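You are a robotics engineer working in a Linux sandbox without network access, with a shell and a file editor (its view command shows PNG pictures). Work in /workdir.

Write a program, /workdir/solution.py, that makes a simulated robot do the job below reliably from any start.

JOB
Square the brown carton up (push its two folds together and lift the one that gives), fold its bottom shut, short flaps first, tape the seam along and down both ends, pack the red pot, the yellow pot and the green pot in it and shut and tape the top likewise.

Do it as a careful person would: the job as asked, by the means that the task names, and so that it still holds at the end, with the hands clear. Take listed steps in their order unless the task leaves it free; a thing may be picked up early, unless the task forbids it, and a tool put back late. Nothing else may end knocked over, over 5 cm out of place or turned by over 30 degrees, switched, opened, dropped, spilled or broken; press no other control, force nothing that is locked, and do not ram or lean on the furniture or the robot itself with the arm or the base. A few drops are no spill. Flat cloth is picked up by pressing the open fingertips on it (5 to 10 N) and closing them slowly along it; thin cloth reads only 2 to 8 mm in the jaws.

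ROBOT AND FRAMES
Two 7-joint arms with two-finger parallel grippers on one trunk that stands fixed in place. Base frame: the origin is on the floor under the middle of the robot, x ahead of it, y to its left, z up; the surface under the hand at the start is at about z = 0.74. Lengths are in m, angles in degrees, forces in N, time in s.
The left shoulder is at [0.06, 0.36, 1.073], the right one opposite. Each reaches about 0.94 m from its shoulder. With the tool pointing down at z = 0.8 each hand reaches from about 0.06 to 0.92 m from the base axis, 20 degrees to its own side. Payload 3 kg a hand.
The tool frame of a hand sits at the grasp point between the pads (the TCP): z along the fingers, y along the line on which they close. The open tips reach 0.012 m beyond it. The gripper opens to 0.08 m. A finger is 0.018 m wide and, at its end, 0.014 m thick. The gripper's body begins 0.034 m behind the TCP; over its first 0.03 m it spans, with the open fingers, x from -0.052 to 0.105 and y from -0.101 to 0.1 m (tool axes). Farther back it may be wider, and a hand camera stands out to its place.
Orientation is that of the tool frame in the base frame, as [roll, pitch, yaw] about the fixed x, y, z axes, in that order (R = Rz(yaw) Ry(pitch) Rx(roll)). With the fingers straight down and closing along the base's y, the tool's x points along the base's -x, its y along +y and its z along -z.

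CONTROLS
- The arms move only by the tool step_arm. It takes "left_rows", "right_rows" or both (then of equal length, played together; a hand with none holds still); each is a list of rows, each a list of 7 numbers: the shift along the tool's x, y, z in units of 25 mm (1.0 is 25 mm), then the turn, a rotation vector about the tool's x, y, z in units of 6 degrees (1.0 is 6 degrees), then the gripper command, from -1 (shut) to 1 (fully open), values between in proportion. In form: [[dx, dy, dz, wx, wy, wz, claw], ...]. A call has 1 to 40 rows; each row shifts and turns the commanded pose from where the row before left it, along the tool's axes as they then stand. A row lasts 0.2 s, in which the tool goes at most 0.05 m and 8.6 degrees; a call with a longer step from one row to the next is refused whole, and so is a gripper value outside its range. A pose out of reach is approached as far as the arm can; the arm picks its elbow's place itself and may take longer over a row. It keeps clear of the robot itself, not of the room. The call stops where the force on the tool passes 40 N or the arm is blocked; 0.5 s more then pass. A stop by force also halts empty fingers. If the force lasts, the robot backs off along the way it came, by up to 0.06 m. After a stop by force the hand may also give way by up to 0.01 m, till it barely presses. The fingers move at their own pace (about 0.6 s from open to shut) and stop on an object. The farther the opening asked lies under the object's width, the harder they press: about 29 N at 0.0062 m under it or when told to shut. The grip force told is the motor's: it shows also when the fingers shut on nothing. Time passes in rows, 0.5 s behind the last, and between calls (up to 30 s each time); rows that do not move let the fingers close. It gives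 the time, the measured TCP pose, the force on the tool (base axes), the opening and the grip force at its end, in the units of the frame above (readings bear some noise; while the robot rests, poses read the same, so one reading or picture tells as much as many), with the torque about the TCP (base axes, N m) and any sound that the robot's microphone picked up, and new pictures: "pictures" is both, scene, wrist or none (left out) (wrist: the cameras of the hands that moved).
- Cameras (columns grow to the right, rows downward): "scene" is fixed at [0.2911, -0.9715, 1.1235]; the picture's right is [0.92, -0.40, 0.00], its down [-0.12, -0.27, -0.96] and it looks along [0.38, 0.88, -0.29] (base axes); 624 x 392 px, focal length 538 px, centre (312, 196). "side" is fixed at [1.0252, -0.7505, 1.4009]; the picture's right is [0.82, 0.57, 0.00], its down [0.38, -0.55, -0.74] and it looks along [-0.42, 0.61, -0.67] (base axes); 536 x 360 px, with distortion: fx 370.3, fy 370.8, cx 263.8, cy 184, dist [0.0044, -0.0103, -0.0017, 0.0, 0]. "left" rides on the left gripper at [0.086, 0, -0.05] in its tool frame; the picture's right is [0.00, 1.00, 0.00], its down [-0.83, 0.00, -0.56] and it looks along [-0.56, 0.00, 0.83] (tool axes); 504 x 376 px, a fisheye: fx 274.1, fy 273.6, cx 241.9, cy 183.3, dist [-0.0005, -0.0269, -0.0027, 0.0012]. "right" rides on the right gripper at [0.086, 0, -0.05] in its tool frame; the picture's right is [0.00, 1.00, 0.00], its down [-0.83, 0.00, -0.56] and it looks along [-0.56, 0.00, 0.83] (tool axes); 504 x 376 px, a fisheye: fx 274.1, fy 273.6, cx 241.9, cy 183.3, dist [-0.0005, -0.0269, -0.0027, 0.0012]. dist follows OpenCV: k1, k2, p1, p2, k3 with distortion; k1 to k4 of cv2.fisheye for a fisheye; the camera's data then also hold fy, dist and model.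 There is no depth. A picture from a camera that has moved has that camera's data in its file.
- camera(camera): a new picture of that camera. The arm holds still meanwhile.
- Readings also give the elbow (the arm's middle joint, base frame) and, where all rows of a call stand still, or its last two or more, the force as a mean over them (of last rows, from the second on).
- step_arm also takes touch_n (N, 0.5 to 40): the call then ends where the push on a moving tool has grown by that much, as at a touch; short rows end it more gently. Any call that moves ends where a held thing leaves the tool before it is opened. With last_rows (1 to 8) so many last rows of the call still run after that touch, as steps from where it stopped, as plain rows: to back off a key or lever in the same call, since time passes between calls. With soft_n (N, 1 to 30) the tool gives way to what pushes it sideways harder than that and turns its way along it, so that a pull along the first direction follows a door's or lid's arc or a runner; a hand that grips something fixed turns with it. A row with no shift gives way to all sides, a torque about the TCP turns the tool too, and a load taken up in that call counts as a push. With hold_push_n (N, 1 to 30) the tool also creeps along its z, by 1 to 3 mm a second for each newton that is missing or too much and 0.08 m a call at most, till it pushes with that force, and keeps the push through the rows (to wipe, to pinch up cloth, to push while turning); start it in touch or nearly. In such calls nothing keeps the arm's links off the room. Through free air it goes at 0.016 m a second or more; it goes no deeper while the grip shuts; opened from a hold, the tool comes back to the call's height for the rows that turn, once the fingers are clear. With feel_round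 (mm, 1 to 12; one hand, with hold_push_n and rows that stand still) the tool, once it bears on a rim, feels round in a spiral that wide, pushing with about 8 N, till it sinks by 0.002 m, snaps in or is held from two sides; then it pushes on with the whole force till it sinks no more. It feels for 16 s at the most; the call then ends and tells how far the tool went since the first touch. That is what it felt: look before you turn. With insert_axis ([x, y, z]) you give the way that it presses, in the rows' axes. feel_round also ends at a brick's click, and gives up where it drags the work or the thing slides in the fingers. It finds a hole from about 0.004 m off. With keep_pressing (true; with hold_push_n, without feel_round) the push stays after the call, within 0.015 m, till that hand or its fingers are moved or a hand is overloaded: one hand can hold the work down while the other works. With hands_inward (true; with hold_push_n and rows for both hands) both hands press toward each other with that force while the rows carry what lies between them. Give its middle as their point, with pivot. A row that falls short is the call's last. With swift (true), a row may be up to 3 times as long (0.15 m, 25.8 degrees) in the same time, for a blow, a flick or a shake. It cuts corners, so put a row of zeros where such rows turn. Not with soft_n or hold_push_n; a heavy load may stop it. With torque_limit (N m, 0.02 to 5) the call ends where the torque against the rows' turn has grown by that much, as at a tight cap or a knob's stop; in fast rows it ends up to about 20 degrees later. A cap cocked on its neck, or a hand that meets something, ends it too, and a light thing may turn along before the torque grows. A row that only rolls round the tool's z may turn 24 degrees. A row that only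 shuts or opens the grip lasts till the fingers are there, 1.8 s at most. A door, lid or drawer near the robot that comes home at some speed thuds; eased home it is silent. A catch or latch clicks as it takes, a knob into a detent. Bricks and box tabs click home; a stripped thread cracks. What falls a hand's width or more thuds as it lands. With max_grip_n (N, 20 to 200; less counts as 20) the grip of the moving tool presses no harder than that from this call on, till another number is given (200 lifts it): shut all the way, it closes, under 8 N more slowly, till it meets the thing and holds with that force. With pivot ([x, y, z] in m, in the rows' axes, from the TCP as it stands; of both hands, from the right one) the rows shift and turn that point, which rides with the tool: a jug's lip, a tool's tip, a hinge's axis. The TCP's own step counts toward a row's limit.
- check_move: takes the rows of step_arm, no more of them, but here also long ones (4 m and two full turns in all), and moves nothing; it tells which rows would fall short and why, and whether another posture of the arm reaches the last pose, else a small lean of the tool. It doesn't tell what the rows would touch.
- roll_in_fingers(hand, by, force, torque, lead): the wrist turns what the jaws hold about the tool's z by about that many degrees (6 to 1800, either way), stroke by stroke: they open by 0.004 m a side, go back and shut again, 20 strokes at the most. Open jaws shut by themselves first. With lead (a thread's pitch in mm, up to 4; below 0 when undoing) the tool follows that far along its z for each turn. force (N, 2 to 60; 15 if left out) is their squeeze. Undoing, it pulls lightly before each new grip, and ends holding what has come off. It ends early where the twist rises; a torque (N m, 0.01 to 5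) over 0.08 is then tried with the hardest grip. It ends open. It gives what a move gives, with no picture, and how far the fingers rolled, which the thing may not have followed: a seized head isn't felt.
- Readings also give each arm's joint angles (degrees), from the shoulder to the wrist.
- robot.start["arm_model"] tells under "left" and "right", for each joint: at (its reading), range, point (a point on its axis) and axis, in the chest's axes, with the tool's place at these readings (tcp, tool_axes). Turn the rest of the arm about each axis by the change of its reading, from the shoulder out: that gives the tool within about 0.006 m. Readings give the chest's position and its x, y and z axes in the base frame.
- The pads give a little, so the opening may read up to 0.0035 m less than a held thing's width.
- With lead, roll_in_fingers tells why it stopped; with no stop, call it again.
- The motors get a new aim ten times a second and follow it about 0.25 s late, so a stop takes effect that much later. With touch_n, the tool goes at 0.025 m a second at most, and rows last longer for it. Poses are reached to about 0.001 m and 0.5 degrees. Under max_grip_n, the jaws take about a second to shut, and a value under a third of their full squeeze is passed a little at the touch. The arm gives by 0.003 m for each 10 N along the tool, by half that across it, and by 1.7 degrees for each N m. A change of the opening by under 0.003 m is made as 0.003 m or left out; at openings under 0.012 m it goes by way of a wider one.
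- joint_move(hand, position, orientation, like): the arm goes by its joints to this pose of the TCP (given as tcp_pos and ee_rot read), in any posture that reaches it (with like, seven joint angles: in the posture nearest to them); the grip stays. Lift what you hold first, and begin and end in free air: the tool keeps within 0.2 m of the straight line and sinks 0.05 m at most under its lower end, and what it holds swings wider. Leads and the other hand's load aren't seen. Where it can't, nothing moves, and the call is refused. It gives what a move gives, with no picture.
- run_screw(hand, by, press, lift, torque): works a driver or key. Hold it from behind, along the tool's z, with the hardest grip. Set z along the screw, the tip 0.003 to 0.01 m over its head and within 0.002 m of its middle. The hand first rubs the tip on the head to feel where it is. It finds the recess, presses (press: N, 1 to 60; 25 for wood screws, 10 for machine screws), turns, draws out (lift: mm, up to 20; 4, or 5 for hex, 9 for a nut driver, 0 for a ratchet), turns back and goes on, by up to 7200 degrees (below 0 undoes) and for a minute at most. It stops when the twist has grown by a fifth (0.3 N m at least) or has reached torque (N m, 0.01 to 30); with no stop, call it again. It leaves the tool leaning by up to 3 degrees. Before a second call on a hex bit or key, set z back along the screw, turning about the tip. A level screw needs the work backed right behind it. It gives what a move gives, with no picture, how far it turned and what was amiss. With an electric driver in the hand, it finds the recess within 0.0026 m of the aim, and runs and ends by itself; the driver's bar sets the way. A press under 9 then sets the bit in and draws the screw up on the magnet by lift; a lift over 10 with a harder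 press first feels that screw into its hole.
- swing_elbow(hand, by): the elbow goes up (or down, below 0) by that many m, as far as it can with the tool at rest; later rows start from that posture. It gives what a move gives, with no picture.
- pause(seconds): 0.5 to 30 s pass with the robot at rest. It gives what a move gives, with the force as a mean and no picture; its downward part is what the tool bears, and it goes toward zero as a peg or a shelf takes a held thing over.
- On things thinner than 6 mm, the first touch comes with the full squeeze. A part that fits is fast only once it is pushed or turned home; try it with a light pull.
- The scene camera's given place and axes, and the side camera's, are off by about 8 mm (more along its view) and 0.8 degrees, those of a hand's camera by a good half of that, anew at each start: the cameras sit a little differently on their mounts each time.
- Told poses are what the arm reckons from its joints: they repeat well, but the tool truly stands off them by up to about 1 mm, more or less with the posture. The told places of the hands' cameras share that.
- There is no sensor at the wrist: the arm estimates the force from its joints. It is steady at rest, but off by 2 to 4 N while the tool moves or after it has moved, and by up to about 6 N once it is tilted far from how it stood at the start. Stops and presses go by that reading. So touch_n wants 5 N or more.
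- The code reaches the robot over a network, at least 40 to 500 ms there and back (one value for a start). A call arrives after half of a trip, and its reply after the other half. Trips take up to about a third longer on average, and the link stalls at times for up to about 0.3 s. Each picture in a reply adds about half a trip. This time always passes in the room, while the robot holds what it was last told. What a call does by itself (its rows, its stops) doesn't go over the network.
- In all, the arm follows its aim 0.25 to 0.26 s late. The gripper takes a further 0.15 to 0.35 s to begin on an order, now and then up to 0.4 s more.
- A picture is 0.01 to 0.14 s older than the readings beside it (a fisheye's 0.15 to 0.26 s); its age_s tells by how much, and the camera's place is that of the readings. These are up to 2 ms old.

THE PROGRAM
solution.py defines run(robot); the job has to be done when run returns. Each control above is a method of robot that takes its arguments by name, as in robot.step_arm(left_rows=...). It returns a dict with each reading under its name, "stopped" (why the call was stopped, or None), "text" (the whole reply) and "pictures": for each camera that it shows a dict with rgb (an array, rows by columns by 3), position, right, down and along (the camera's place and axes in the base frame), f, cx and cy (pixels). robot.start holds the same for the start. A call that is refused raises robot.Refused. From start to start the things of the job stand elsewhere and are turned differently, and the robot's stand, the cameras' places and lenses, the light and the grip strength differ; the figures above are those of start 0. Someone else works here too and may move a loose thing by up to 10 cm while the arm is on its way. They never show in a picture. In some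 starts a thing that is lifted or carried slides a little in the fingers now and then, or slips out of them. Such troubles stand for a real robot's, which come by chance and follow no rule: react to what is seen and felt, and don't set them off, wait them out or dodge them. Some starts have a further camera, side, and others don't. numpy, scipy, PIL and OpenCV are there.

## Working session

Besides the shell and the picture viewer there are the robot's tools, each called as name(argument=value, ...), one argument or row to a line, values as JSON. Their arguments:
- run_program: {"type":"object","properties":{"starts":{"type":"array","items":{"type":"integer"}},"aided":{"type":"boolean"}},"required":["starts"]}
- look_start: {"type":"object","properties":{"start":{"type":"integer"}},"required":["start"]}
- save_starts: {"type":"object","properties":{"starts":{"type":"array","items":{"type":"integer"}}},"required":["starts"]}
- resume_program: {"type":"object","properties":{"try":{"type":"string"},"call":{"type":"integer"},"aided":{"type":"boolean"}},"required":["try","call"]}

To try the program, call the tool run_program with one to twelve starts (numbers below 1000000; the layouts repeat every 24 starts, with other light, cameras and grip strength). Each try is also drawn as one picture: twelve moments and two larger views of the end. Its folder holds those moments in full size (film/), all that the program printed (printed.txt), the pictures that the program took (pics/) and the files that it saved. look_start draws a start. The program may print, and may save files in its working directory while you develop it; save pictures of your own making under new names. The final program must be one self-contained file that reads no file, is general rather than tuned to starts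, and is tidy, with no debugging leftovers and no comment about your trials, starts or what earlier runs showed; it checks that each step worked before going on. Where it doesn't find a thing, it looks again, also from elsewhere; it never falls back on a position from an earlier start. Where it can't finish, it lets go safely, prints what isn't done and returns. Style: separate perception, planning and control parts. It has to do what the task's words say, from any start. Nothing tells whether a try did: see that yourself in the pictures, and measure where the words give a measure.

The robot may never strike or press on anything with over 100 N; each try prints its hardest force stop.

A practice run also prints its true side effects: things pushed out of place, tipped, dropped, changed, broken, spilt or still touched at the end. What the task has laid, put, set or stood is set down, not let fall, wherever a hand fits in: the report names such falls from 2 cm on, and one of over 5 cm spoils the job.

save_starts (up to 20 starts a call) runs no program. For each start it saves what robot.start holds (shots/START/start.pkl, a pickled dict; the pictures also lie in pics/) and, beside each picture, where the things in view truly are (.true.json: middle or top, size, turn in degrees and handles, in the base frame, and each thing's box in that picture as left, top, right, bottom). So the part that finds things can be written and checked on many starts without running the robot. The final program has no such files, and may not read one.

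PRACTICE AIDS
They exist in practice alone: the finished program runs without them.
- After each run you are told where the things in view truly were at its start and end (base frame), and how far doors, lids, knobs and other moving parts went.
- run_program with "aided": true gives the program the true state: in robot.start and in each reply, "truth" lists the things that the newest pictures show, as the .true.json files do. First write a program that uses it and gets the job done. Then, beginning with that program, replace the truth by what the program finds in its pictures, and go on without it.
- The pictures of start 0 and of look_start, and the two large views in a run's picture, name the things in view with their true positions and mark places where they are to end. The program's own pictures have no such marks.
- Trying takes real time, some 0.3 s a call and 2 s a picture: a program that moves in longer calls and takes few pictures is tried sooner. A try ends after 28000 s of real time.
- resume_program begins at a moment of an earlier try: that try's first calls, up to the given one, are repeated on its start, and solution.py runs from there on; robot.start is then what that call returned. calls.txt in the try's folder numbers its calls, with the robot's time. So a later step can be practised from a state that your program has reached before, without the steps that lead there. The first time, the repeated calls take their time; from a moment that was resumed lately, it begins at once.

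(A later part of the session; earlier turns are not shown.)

```bash
cd /workdir; ls; wc -l src/*
```

```text
__pycache__
build.sh
data
dev
mk.sh
pics
runs
shots
solution.py
src
src_062
start0
tools
v
  309 src/1_common.py
  340 src/2_perception.py
  733 src/3_planning.py
   81 src/4_control.py
  512 src/5_job.py
   10 src/6_run.py
 1985 total
```

```bash
cd /workdir; cat src/1_common.py src/3_planning.py
```

```text
"""Squares up a flat carton, tapes its bottom, packs three pots and tapes its top.

Parts: geometry and sizes, perception (hand cameras), planning (arms, room, places,
tool paths), control (the robot's calls) and the job that ties them together.
Lengths are in m, angles in degrees, and all places are in the base frame.
"""
import collections
import contextlib
import copy
import functools
import itertools
import math
from dataclasses import dataclass, field, replace

import cv2
import numpy as np
from scipy.spatial.transform import Rotation

# ======================================================================================
# Geometry and sizes
# ======================================================================================

X, Y, Z = np.eye(3)
HANDS = ("left", "right")
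POTS = ("red", "yellow", "green")

TABLE = 0.74                                   # height of the table top
LENGTH, WIDTH, HEIGHT = 0.22, 0.15, 0.102      # inside of the carton
CARD = 0.003                                   # thickness of its board
FLAP = 0.076                                   # from a flap's hinge to its free edge
SHORT_DROP = 0.004                             # the short flaps hinge that far under the rim
POT_RADIUS, POT_HEIGHT = 0.0275, 0.04
GUN_MIDDLE = TABLE + 0.029                     # height of the lying gun's middle plane
ROLL, ROLLER = (0.129, 0.027), (0.234, -0.032)  # ahead and left of the handle's middle
GUN_GRIP = 0.063                               # the grip, as near the heavy roll as fingers fit


class Failure(Exception):
    """A step did not work."""


class Touch(Failure):
    """A careful move ended at a touch."""


class Refusal(Failure):
    """The robot would not make a move."""


def vec(*values):
    return np.array(values, float)


def unit(v):
    return np.asarray(v, float) / np.linalg.norm(v)


def sind(angle):
    return math.sin(math.radians(angle))


def cosd(angle):
    return math.cos(math.radians(angle))


def wrap(angle, period=360.0):
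    return (angle + period / 2) % period - period / 2


def heading(yaw):
    """The level unit vector with that yaw."""
    return vec(cosd(yaw), sind(yaw), 0)


def yaw_of(v):
    return math.degrees(math.atan2(v[1], v[0]))


def at_height(point, z):
    return vec(point[0], point[1], z)


def apart(p, q):
    """The distance of two points as seen from above."""
    return math.hypot(p[0] - q[0], p[1] - q[1])


def turn(axis, angle):
    return Rotation.from_rotvec(unit(axis) * angle, degrees=True).as_matrix()


def rotvec(matrix):
    return Rotation.from_matrix(matrix).as_rotvec()


def euler(axes):
    """Roll, pitch and yaw of these axes."""
    yaw = yaw_of(axes[:, 0]) if apart(axes[:, 0], Z) > 1e-6 else 0.0
    rest = turn(Z, -yaw) @ axes
    return [math.degrees(math.atan2(-rest[1, 2], rest[1, 1])), math.degrees(math.atan2(-rest[2, 0], rest[0, 0])), yaw]


def frame(z, x):
    """Axes (as columns) with that z and an x as near as can be to the given one."""
    z = unit(z)
    x = unit(x - z * np.dot(x, z))
    return np.column_stack([x, np.cross(z, x), z])


def leaning(toward, lean):
    """Tool axes with the camera on the side `toward` and the wrist leaning to that side."""
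    return frame(-Z * cosd(lean) - toward * sind(lean), toward)


@dataclass
class Thing:
    """Something that lies or stands on the table."""
    x: float
    y: float
    yaw: float = 0.0

    @property
    def ahead(self):
        return heading(self.yaw)

    @property
    def left(self):
        return heading(self.yaw + 90)

    def point(self, ahead=0.0, left=0.0, z=TABLE):
        return vec(self.x, self.y, z) + ahead * self.ahead + left * self.left


@dataclass
class Tube(Thing):
    """The carton on its side: the middle of the wall beneath, with the right fold ahead."""
    skew: float = 2.3                          # 0 is flat and 90 square

    def solids(self):
        slant = WIDTH / 2 * (self.ahead * cosd(self.skew) + Z * sind(self.skew))
        return carton_solids(self.point(z=TABLE + CARD) + slant, self.ahead, Z, self.left,
                             self.skew, [0] * 4, [0] * 4)

    def freedom(self):
        """The values that a fit may change, and by how much."""
        return vec(self.x, self.y, self.yaw, self.skew), vec(0.02, 0.02, 8, min(self.skew / 3, 10))

    def changed(self, values):
        return Tube(*values)


@dataclass
class Box(Thing):
    """The carton standing, with its seam ahead. Flap angles count inward from upright."""
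    skew: float = 90.0
    closed_below: bool = False
    long_flaps: tuple = (0.0, 0.0)             # right, left
    short_flaps: tuple = (0.0, 0.0)            # far, near

    @property
    def rim(self):
        return TABLE + HEIGHT + (0.001 if self.closed_below else FLAP - 0.001)

    def solids(self):
        upper = [self.long_flaps[0], self.short_flaps[0], self.long_flaps[1], self.short_flaps[1]]
        solids = carton_solids(self.point(z=self.rim - HEIGHT / 2), self.ahead, self.left, Z,
                               self.skew, upper, [0] * 4)
        if not self.closed_below:
            return solids
        floor = Solid.block(self.point(-LENGTH / 2, -WIDTH / 2), LENGTH * self.ahead, WIDTH * self.left, CARD * Z)
        return [solid for i, solid in enumerate(solids) if i % 3 < 2] + [floor]

    def freedom(self):
        """The values that a fit may change, and by how much."""
        values = vec(self.x, self.y, self.yaw, self.skew, *self.long_flaps, *self.short_flaps)
        return values, vec(0.02, 0.02, 8, 0.2 if self.closed_below else 8, 10, 10, 10, 10)

    def changed(self, values):
        return Box(*values[:4], self.closed_below, tuple(values[4:6]), tuple(values[6:]))


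@dataclass
class Room:
    """The table's near edge, the walls at its sides and the leaflet that stands on it."""
    edge: float
    left: float
    right: float
    leaflet: Thing = None

    def region(self, margin):
        """The ranges of x and y in which things are looked for."""
        return (self.edge + margin, self.edge + 0.55), (self.right + margin, self.left - margin)

    def holds(self, points):
        """Whether the points lie over the table."""
        (near, far), (right, left) = self.region(0.01)
        x, y = points[..., 0], points[..., 1]
        return (x > near) & (x < far) & (y > right) & (y < left)


@dataclass
class Scene:
    """What is known of the room and of the loose things in it."""
    room: Room
    carton: Thing = None
    gun: Thing = None
    pots: dict = field(default_factory=dict)

    def solids(self):
        pots = [solid for pot in self.pots.values() for solid in pot_solids(pot)]
        return self.carton.solids() + lying_gun_solids(self.gun) + pots


class Solid:
    """A convex prism: a ring of corners, swept along a vector."""

    def __init__(self, ring, sweep):
        self.corners = np.vstack([ring, ring + sweep])

    @classmethod
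    def block(cls, corner, a, b, c):
        return cls(corner + np.array([0 * a, a, a + b, b]), c)

    @classmethod
    def cylinder(cls, foot, radius, height, axes=np.eye(3), sides=24):
        angles = np.arange(sides) * 2 * np.pi / sides
        ring = np.outer(np.cos(angles), axes[:, 0]) + np.outer(np.sin(angles), axes[:, 1])
        return cls(foot + radius * (1 + 3.3 / sides ** 2) * ring, height * axes[:, 2])

    def faces(self):
        """Outward normals and offsets: the sides, then the two ends."""
        k = len(self.corners) // 2
        ring = self.corners[:k]
        sides = np.roll(ring, -1, axis=0) - ring
        end = np.cross(sides[0], sides[1])
        normals = np.vstack([np.cross(sides, self.corners[k] - ring[0]), end, end])
        points = np.vstack([ring, ring[0], self.corners[k]])
        outward = np.sign(np.sum(normals * (points - self.corners.mean(axis=0)), axis=1))
        normals *= (outward / np.linalg.norm(normals, axis=1))[:, None]
        return normals, np.sum(normals * points, axis=1)

    def outline(self, eye):
        """The edges, as pairs of corner numbers, that bound the solid as seen from there."""
        normals, offsets = self.faces()
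        seen = normals @ eye > offsets
        k = len(self.corners) // 2
        i = np.arange(k)
        j = (i + 1) % k
        return np.vstack([np.c_[i, j][seen[i] != seen[k]],
                          np.c_[i + k, j + k][seen[i] != seen[k + 1]],
                          np.c_[j, j + k][seen[i] != seen[j]]])

    def range(self, eye, rays):
        """How far each ray goes till it meets the solid (infinite where it misses)."""
        normals, offsets = self.faces()
        rate = rays @ normals.T
        steps = (offsets - normals @ eye) / np.where(rate == 0, 1e-12, rate)
        enter = np.where(rate < 0, steps, 0).max(axis=-1)
        leave = np.where(rate >= 0, steps, np.inf).min(axis=-1)
        return np.where(enter < leave, enter, np.inf)


def carton_solids(middle, along, across, up, skew, upper, lower):
    """Walls and flaps; `upper` and `lower` hold four flap angles each, going round."""
    slant = WIDTH * (along * cosd(skew) + across * sind(skew))
    first = middle - (LENGTH * along + slant) / 2
    corners = [first, first + LENGTH * along, first + LENGTH * along + slant, first + slant]
    hand = np.dot(np.cross(along, across), up)
    solids = []
    for i, start in enumerate(corners):
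        side = corners[(i + 1) % 4] - start
        way = unit(side)
        out = hand * np.cross(way, up)
        solids.append(Solid.block(start - HEIGHT / 2 * up - 0.001 * way, side + 0.002 * way,
                                  HEIGHT * up, CARD * out))
        hinge = HEIGHT / 2 - SHORT_DROP * (i % 2)
        for end, angle in ((up, upper[i]), (-up, lower[i])):
            solids.append(Solid.block(
                start + 0.0027 * way + hinge * end, side - 0.0054 * way,
                FLAP * (end * cosd(angle) - out * sind(angle)),
                CARD * (out * cosd(angle) + end * sind(angle))))
    return solids


def pot_solids(pot, foot=TABLE):
    return [Solid.cylinder(pot.point(z=foot), POT_RADIUS - 0.0012, POT_HEIGHT - 0.01),
            Solid.cylinder(pot.point(z=foot + POT_HEIGHT - 0.01), POT_RADIUS, 0.01)]


def gun_solids(middle, axes):
    """Handle, roll and roller; the axes point ahead, to the roll's side and across."""
    def place(*offsets):
        return middle + axes @ vec(*offsets)
    half = [(0.0065, -0.017), (0.0105, -0.013), (0.0105, 0.013), (0.0065, 0.017)]
    ring = [place(-0.058, sign * a, sign * b) for sign in (1, -1) for a, b in half]
    return [Solid(np.array(ring), 0.118 * axes[:, 0]),
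            Solid.cylinder(place(*ROLL, -0.0255), 0.0528, 0.051, axes),
            Solid.cylinder(place(*ROLLER, -0.027), 0.012, 0.054, axes, sides=12)]


def lying_gun_solids(gun):
    return gun_solids(gun.point(z=GUN_MIDDLE), turn(Z, gun.yaw))


def leaflet_solids(leaflet):
    """The tent behind the middle of its front foot; ahead points away from the robot."""
    ring = np.array([leaflet.point(0, -0.21), leaflet.point(0.193, -0.21),
                     leaflet.point(0.0965, -0.21, TABLE + 0.265)])
    return [Solid(ring, 0.42 * leaflet.left)]


# ======================================================================================
# Planning: the arms and what they must keep clear of
# ======================================================================================

Pose = collections.namedtuple("Pose", "point axes opening")

OPEN = 0.08
DOWN = frame(-Z, -X)

# Balls (x, y, z, radius) that stand for a hand and for what it holds, in tool axes.
HAND_BALLS = [(0, y, z, 0.022) for y in (-0.08, -0.04, 0, 0.04, 0.08) for z in (-0.056, -0.09)] + [
    (0.088, 0, -0.065, 0.024), (-0.035, 0, -0.064, 0.022), (0, 0, -0.155, 0.046)]
GUN_BALLS = [(GUN_GRIP - ahead, left, 0, radius) for ahead, left, radius in ((*ROLL, 0.056), (*ROLLER, 0.028), (-0.048, 0, 0.02))]
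POT_BALLS = [(0, 0, 0.014, 0.036)]


def shifted(pose, by, opening=None):
    return Pose(pose.point + by, pose.axes, pose.opening if opening is None else opening)


def tips_at(point, axes, opening):
    """The pose that puts the middle of the fingers' ends at that point."""
    return Pose(point - 0.012 * axes[:, 2], axes, opening)


def subdivide(starts, ways, step, turn_step):
    """Cuts the hands' ways into poses at most a step apart that belong together in time."""
    poses = {hand: [starts[hand]] for hand in ways}
    for goals in zip(*ways.values()):
        legs = {hand: (poses[hand][-1], goal, rotvec(poses[hand][-1].axes.T @ goal.axes))
                for hand, goal in zip(ways, goals)}
        count = max(math.ceil(max(np.linalg.norm(b.point - a.point) / step,
                                  np.degrees(np.linalg.norm(twist)) / turn_step, 1) - 1e-6)
                    for a, b, twist in legs.values())
        for hand, (a, b, twist) in legs.items():
            poses[hand] += [Pose(a.point + (b.point - a.point) * k / count,
                                 a.axes @ Rotation.from_rotvec(twist * k / count).as_matrix(), b.opening)
                            for k in range(1, count + 1)]
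    return {hand: way[1:] for hand, way in poses.items()}


def hand_balls(points, axes, opening, load=()):
    """The hand's balls (x, y, z, radius) for a row of tool poses."""
    fingers = [(0, side * (opening / 2 + out), z, radius) for side in (1, -1)
               for out, z, radius in ((0.007, 0.002, 0.009), (0.013, -0.022, 0.013))]
    local = np.array([*HAND_BALLS, *fingers, *load])
    centres = points[..., None, :] + local[:, :3] @ np.swapaxes(axes, -1, -2)
    return np.concatenate([centres, np.broadcast_to(local[:, 3:], centres.shape[:-1] + (1,))], axis=-1)


def gap_between(first, second):
    """The smallest gap between two sets of balls."""
    distance = np.linalg.norm(first[..., :, None, :3] - second[..., None, :, :3], axis=-1)
    return (distance - first[..., :, None, 3] - second[..., None, :, 3]).min(axis=(-1, -2))


class Obstacles:
    """Blocks and cylinders, for measuring gaps to."""

    def __init__(self, solids):
        self.shapes = []
        for solid in solids:
            corners, k = solid.corners, len(solid.corners) // 2
            side, sweep = corners[1] - corners[0], corners[k] - corners[0]
            axes = frame(sweep, side)
            middle = corners.mean(axis=0)
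            local = np.abs((corners - middle) @ axes)
            radius = np.hypot(local[:, 0], local[:, 1]).max() if k > 4 else 0.0
            self.shapes.append((middle, axes, local.max(axis=0) * ((0, 0, 1) if radius else 1), radius))

    def gap(self, balls):
        gap = np.full(balls.shape[:-2], 1.0)
        for middle, axes, half, radius in self.shapes:
            out = np.maximum(np.abs((balls[..., :3] - middle) @ axes) - half, 0)
            distance = np.hypot(np.maximum(np.hypot(out[..., 0], out[..., 1]) - radius, 0), out[..., 2])
            gap = np.minimum(gap, (distance - balls[..., 3]).min(axis=-1))
        return gap


def fixed_solids(room):
    """The walls with their door posts, and the leaflet."""
< truncated lines 393-755 >
...), leaning(-tube.left, 0), OPEN)

    phases = {"over": [press(flat, 0.11)], "near": [press(flat, 0.01)], "press": [press(flat, -0.002)],
              "slide": [press(goal, -0.002)], "off": [press(goal, 0.11)]}
    return {name: {"right": way} for name, way in phases.items()}


def square_up(flat):
    """The folds are pushed together and the right one lifted; then it is bent well past square."""
    way = flat.ahead
    fold, hinge = flat.point(-LENGTH / 2, z=TABLE + CARD), flat.point(LENGTH / 2, z=TABLE + CARD)

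    def brace(lean, push, up=0.0):
        axes = leaning(-way, lean)
        tip = fold + (push - 0.0058 * sind(lean)) * way + (0.018 * sind(lean) - 0.0015 + up) * Z
        return tips_at(tip + 0.009 * axes[:, 0], axes, 0.05)

    def lift(angle, push, up=0.0):
        edge = hinge + WIDTH * (way * cosd(angle) + Z * max(0, sind(angle) - 0.035))
        return tips_at(edge + (0.009 - push) * way + (up - 0.0015) * Z, leaning(way, 0), 0.05)

    def straddle(angle, push, down=0.0):
        axes = frame(-Z * cosd(15) - way * sind(15), -flat.left)
        ridge = hinge + WIDTH * (way * cosd(angle) + Z * sind(angle)) + CARD * Z
        depth = OPEN * sind(15)
        out = CARD * sind(angle) - depth * math.tan(math.radians(min(15, 90 - angle)))
        return tips_at(ridge - (depth + down) * Z + (out - push) * way + OPEN / 2 * axes[:, 1], axes, OPEN)

    first = [(2, 0), (2, 0.015), (6, 0.015), (12, 0.014), (20, 0.008), (30, 0.005), (45, 0.004), (55, 0.003)]
    second = [(17, 0, 0.002, -0.004), (30, 0, 0.003, -0.002), (40, 5, 0.003, 0), (50, 12, 0.003, 0),
              (60, 20, 0.003, 0.001), (70, 20, 0.002, 0.003), (82, 20, 0.002, 0.006)]
    return {
        "over": {"left": [brace(0, -0.012, 0.1)], "right": [lift(2, -0.012, 0.1)]},
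        "beside": {"left": [brace(0, -0.012, 0.02), brace(0, -0.012)],
                   "right": [lift(2, -0.012, 0.02), lift(2, -0.012)]},
        "lift": {"left": [brace(0, push) for _, push in first], "right": [lift(*step) for step in first]},
        "ease": {"right": [lift(45, 0), lift(30, 0), lift(15, 0), lift(15, -0.02), lift(15, -0.02, 0.05)]},
        "straddle": {"right": [straddle(17, -0.015, -0.04), straddle(17, -0.015, -0.004)]},
        "raise": {"left": [brace(lean, push) for _, lean, push, _ in second],
                  "right": [straddle(angle, push, down) for angle, _, push, down in second]},
        "release": {"left": [brace(20, -0.01, 0.002), brace(20, -0.03, 0.02)]},
        "aside": {"left": [brace(0, -0.06, 0.06), brace(0, -0.06, 0.1), brace(0, -0.14, 0.22)]},
        "bend": {"right": [straddle(angle, 0.001, 0.005) for angle in range(90, 141, 10)]},
        "back": {"right": [straddle(angle, 0, 0.002) for angle in range(130, 69, -10)] + [straddle(60, -0.02, -0.04)]},
        "off": {"right": [straddle(60, -0.02, -0.12)]},
    }


def stand_up(tube, place):
    """The upper bottom flap is pinched, and the tube swung on end and set at the work place."""
    forward, reach = tube.left, HEIGHT + 2 * FLAP - 0.018
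    pinch = tube.point(WIDTH * cosd(tube.skew), 0.018 - HEIGHT / 2 - FLAP, TABLE + 1.5 * CARD + WIDTH * sind(tube.skew))
    level = frame(forward, tube.ahead)
    end = place.point(-WIDTH / 2 * cosd(tube.skew), -WIDTH / 2, TABLE + reach - 0.001)
    swing = [Pose(at_height(pinch + (end - pinch) * (1 - cosd(tilt)), TABLE + 0.022 + reach * sind(tilt) + WIDTH * cosd(tilt)),
                  frame(forward * cosd(tilt) - Z * sind(tilt), tube.ahead), 0) for tilt in range(0, 91, 10)]
    upright = leaning(-place.ahead, 0)
    return {
        "over": {"right": [Pose(pinch - 0.08 * forward + 0.12 * Z, frame(forward - 0.6 * Z, tube.ahead), 0.05)]},
        "reach": {"right": [Pose(pinch - 0.06 * forward, level, 0.05), Pose(pinch, level, 0.05)]},
        "swing": {"right": swing + [Pose(end + 0.02 * Z, upright, 0)]},
        "set": {"right": [Pose(end, upright, 0)]},
        "off": {"right": [Pose(end + 0.02 * Z, upright, 0.03), Pose(end + 0.1 * Z, upright, 0.03)]},
    }


def fold_short_flaps(box):
    """One finger of each hand bends a short flap down into the box, so that it stays level."""
    def push(side, inward, height, opening):
        tip = box.point(side * (LENGTH / 2 + 0.0155 - inward + opening / 2), z=box.rim - SHORT_DROP + height + 0.0019)
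        return tips_at(tip, leaning(-side * box.left, 12), opening)

    phases = {
        "over": [(-0.018, 0.13, 0.02)],
        "beside": [(-0.018, 0.05, 0.02)],
        "fold": [(0, 0.05, 0.03), (0.01, 0.048, 0.045), (0.02, 0.044, 0.06), (0.03, 0.035, OPEN),
                 (0.034, 0.02, OPEN), (0.034, 0.002, OPEN)],
        "bend": [(0.034, -0.037, OPEN), (0.026, -0.037, OPEN)],
        "off": [(0.034, -0.035, OPEN), (0.034, 0.03, OPEN), (0.02, 0.13, OPEN)],
    }
    return {name: mirrored(push, steps, left=-1) for name, steps in phases.items()}


def flap_axes(box, side, angle):
    """A long flap's hinge, the way to its free edge and its outer normal."""
    out = side * box.left
    return (box.point(z=box.rim) + (WIDTH + CARD) / 2 * out,
            Z * cosd(angle) - out * sind(angle), out * cosd(angle) + Z * sind(angle))


def fold_long_flaps(box):
    """Both hands crease the long flaps down onto the short ones."""
    def push(side, angle, lean=35, along=0.055, off=0.0, up=0.0):
        hinge, way, normal = flap_axes(box, side, angle)
        axes = leaning(side * box.left, lean)
        if angle < 0:
            tip = hinge + FLAP * way + CARD / 2 * normal + (0.0095 + off) * side * box.left - 0.023 * Z
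        else:
            tip = hinge + along * way + (0.002 + off) * normal + 0.009 * axes[:, 0] * np.clip(8 * axes[:, 0] @ normal, -1, 1)
        return tips_at(tip + up * Z, axes, 0.05)

    first = min(*box.long_flaps, -1)
    phases = {
        "over": [(first, 0, 0.055, 0.015, 0.08)],
        "beside": [(first, 0, 0.055, 0.015)],
        "fold": [(angle, 0) for angle in np.linspace(first, -1, 5)] + [
            (0, 0), (10, 5), (20, 20), (30,), (45,), (60,), (75, 35, 0.05), (90, 35, 0.05)],
        "off": [(75, 35, 0.05), (60,), (45,), (30,), (15,), (15, 35, 0.11, 0.02)],
    }
    return {name: mirrored(push, steps) for name, steps in phases.items()}


def spread_long_flaps(box):
    """Both hands bend the long flaps outward, so that a hand fits between them."""
    def push(side, angle, along=0.055, off=0.0):
        hinge, way, normal = flap_axes(box, side, -angle)
        axes = leaning(side * box.left, 10)
        tip = hinge + along * way - (CARD / 2 + off) * normal - 0.009 * axes[:, 0] * np.clip(8 * axes[:, 0] @ normal, -1, 1)
        return tips_at(tip, axes, 0.05)

    phases = {
        "over": [(20, 0.17)],
        "inside": [(0, 0.11, 0.015), (0, 0.055, 0.015)],
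        "bend": [(angle,) for angle in range(0, 106, 15)],
        "off": [(90,), (75,), (60,), (45,), (30,), (30, 0.2)],
    }
    return {name: mirrored(push, steps) for name, steps in phases.items()}


def turn_over(box):
    """The box is clamped between the fingertips; the right hand turns it about the left one."""
    def pivot(z, squeeze):
        axes = frame(-box.left * cosd(8) - Z * sind(8), Z)
        return tips_at(box.point(0, WIDTH / 2 + CARD + 0.00125 - squeeze, z - 0.009), axes, 0)

    def crank(z, squeeze, angle):
        side, tilt = turn(box.left, angle) @ -Z, 8 * cosd(angle)
        axes = frame(box.left * cosd(tilt) + side * sind(tilt), side)
        return tips_at(box.point(0, squeeze - WIDTH / 2 - CARD - 0.009 * abs(sind(tilt)), z), axes, OPEN)

    grasp = box.rim - 0.062
    high, low = grasp + 0.06, TABLE + 0.0635
    phases = {
        "over": [(grasp + 0.12, -0.05, 0)],
        "beside": [(grasp, -0.02, 0)],
        "clamp": [(grasp, 0.008, 0)],
        "lift": [(high, 0.008, 0)],
        "turn": [(high, 0.008, angle) for angle in range(15, 181, 15)],
        "set": [(low, 0.008, 180)],
        "off": [(low, -0.02, 180), (low + 0.16, -0.05, 180)],
    }
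    return {name: {"left": [pivot(*step[:2]) for step in steps], "right": [crank(*step) for step in steps]}
            for name, steps in phases.items()}


def handle_gun(gun):
    """The right hand comes down on the gun's handle; "set" is the same with the gun in it."""
    grip = Pose(gun.point(GUN_GRIP, z=GUN_MIDDLE), leaning(-gun.ahead, 0), 0.06)
    phases = {"over": [shifted(grip, 0.12 * Z)], "grip": [shifted(grip, 0.04 * Z), grip],
              "lift": [shifted(grip, 0.2 * Z, 0)], "lower": [shifted(grip, 0.015 * Z, 0)],
              "set": [shifted(grip, 0 * Z, 0)], "off": [shifted(grip, 0.12 * Z)]}
    return {name: {"right": way} for name, way in phases.items()}


ROLLER_IN_HAND = vec(GUN_GRIP - ROLLER[0], -0.034, 0)


def roller_at(box, along, up, tilt):
    """The pose with the gun's roller there, from the middle of the lid; tilt 0 hangs it upright."""
    ahead = -Z * cosd(tilt) - box.ahead * sind(tilt)
    axes = frame(box.left, -ahead)
    return Pose(box.point(along, z=box.rim + CARD / 2 + up) - axes @ ROLLER_IN_HAND, axes, 0)


def hold_flaps(box):
    """The left fingers press both long flaps down at the near end."""
    def press(up, aside=0.0):
        return Pose(box.point(-0.08, aside, box.rim + up), leaning(-box.ahead, 0), 0.07)
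    return {"over": {"left": [press(0.12)]}, "near": {"left": [press(0.06)]}, "press": {"left": [press(0.0055)]},
            "off": {"left": [press(0.044), press(0.124, 0.15)]}}


def hold_box(box):
    """The left fingers press on the lid beside the seam."""
    def press(up, aside=0.0):
        return tips_at(box.point(0.02, 0.058 + aside, box.rim + 0.0067 + up), leaning(box.left, 35), OPEN)
    return {"over": {"left": [press(0.1, 0.08)]}, "near": {"left": [press(0.015)]}, "press": {"left": [press(-0.01)]},
            "off": {"left": [press(0.09, 0.1)]}}


def lay_tape(box, far=0.0, top=0.0, near=0.0):
    """The gun rolls up the far end, along the seam and down the near end, where it cuts.

    `far`, `top` and `near` tell how much farther out than expected the roller met each face.
    It rounds the near edge widely, since the tape's pull may have drawn the box that way.
    """
    touch, tail = LENGTH / 2 + 0.0155, -0.05

    def at_far(out, up, tilt=0):
        return roller_at(box, touch + far + out, up + top, tilt)

    def at_near(out, up, tilt=-60):
        return roller_at(box, -touch - out, up + top, tilt)

    def cut(tilt):
        return at_near(near + max(0, 0.023 * cosd(tilt) + 0.014 * sind(tilt) - 0.012) - 0.005, tail, tilt)

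    phases = {
        "over": [shifted(at_far(0.025, 0.04), -0.06 * box.left)],
        "ready": [at_far(0.02, 0.01), at_far(0.015, tail)],
        "back": [at_far(0.02, tail)],
        "dab": [at_far(-0.014, tail)],
        "far": [at_far(-0.009, tail)],
        "rise": [at_far(-0.009, -0.002), at_far(-0.011, 0.008), at_far(-0.016, 0.017), at_far(-0.0275, 0.017, -5)],
        "top": [at_far(-0.0305, 0.006, -10)],
        "begin": [roller_at(box, 0.05, 0.006 + top, -10)],
        "seam": [roller_at(box, -0.05, 0.006 + top, -10), at_near(-0.0225, 0.006, -15)],
        "round": [at_near(-0.0215, 0.016, -20), at_near(0, 0.017), at_near(0.014, 0.008), at_near(0.014, -0.017)],
        "near": [at_near(near - 0.005, -0.017)],
        "down": [at_near(near - 0.005, tail)],
        "cut": [cut(tilt) for tilt in (-50, -46, -43, -40, -37, -34)],
        "off": [at_near(near + 0.035, tail, -40), at_near(near + 0.035, 0.07, -25)],
    }
    return {name: {"right": way} for name, way in phases.items()}


def take_pot(pot, axes, grip_height, lift, hand):
    """A pot is gripped from above and lifted."""
    grip = Pose(pot.point(z=TABLE + grip_height), axes, 0.074)
    phases = {"over": [shifted(grip, 0.085 * Z)], "grip": [shifted(grip, 0.04 * Z), grip],
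              "lift": [shifted(grip, lift * Z, 0)]}
    return {name: {hand: way} for name, way in phases.items()}


def put_pot(foot, axes, grip_height, lift, hand):
    """The pot in the hand is set with its foot there, coming from `lift` above the table."""
    rest = Pose(foot + grip_height * Z, axes, 0)
    high = TABLE + lift - foot[2]
    phases = {"carry": [shifted(rest, high * Z)], "lower": [shifted(rest, 0.01 * Z)], "set": [rest],
              "off": [shifted(rest, 0.002 * Z, 0.068), shifted(rest, max(high, 0.085) * Z, 0.068)]}
    return {name: {hand: way} for name, way in phases.items()}


GRIP_YAWS = (180, 210, 150, 240, 120, 270, 90, 300, 60, 330, 30, 0)


def parking_moves(scene, colour, spot):
    """Ways to take a pot to the spot, the plainest first. It is kept low where the way is free."""
    line = np.linspace(scene.pots[colour].point(z=TABLE + 0.035), spot.point(z=TABLE + 0.035), 20)
    others = Obstacles([solid for name, other in scene.pots.items() if name != colour for solid in pot_solids(other)])
    lift = 0.017 if others.gap(np.c_[line, np.full(20, POT_RADIUS)]) > 0.03 else 0.047

    def move(hand, lean, yaw, more, pot):
        return {**take_pot(pot, leaning(heading(yaw), lean), 0.027, lift, hand),
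                **put_pot(spot.point(), leaning(heading(yaw + more), lean), 0.027, lift, hand)}

    for (hand, lean), yaw, more in itertools.product(
            [("left", 0), ("left", -20), ("right", 0), ("right", -20), ("left", -38), ("right", -38)], GRIP_YAWS, (0, 45, -45)):
        yield functools.partial(move, hand, lean, yaw, more)


# The pots stand in a zigzag across the middle of the box, out of the short flaps' swing. The hand
# nearly fills the box, so it leans to get there: (along, left, side of the camera, lean away from it).
PACKING = [(-0.0205, 0.046, 1, 31), (-0.0205, -0.046, -1, 31), (0.0205, 0.0, -1, 15)]
PACKING_GRIP, PACKING_LIFT, PACKING_TILT = 0.035, 0.185, 13


def fetching_moves(box, number):
    """Ways to take a pot with the lean that it needs in the box, the plainest first."""
    _, _, side, lean = PACKING[number]
    for turned in (0, -30, 30, -60, 60, -90, 90, -120, 120, -150, 150, 180):
        axes = leaning(heading(box.yaw + 90 * side + turned), -lean)
        yield functools.partial(take_pot, axes=axes, grip_height=PACKING_GRIP, lift=PACKING_LIFT, hand="left")


def packing_move(box, number):
    """The pot goes in upright between the short flaps, and tilts its foot out to its place."""
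    along, left, side, lean = PACKING[number]

    def held(height, share, opening=0.0):
        tilt = turn(box.left, -math.copysign(PACKING_TILT * share, along))
        foot = box.point(along * share, left * (0.75 + 0.25 * share), TABLE + height + POT_RADIUS * sind(PACKING_TILT))
        return Pose(foot + PACKING_GRIP * tilt[:, 2], tilt @ leaning(side * box.left, -lean), opening)

    phases = {"carry": [held(0.24, 0)], "lower": [held(0.09, 0), held(0.052, 1), held(0.016, 1)],
              "set": [held(0.0045, 1)],
              "off": [held(height, share, 0.076) for height, share in ((0.0045, 1), (0.052, 1), (0.09, 0), (0.24, 0))]}
    return {name: {"left": way} for name, way in phases.items()}
```

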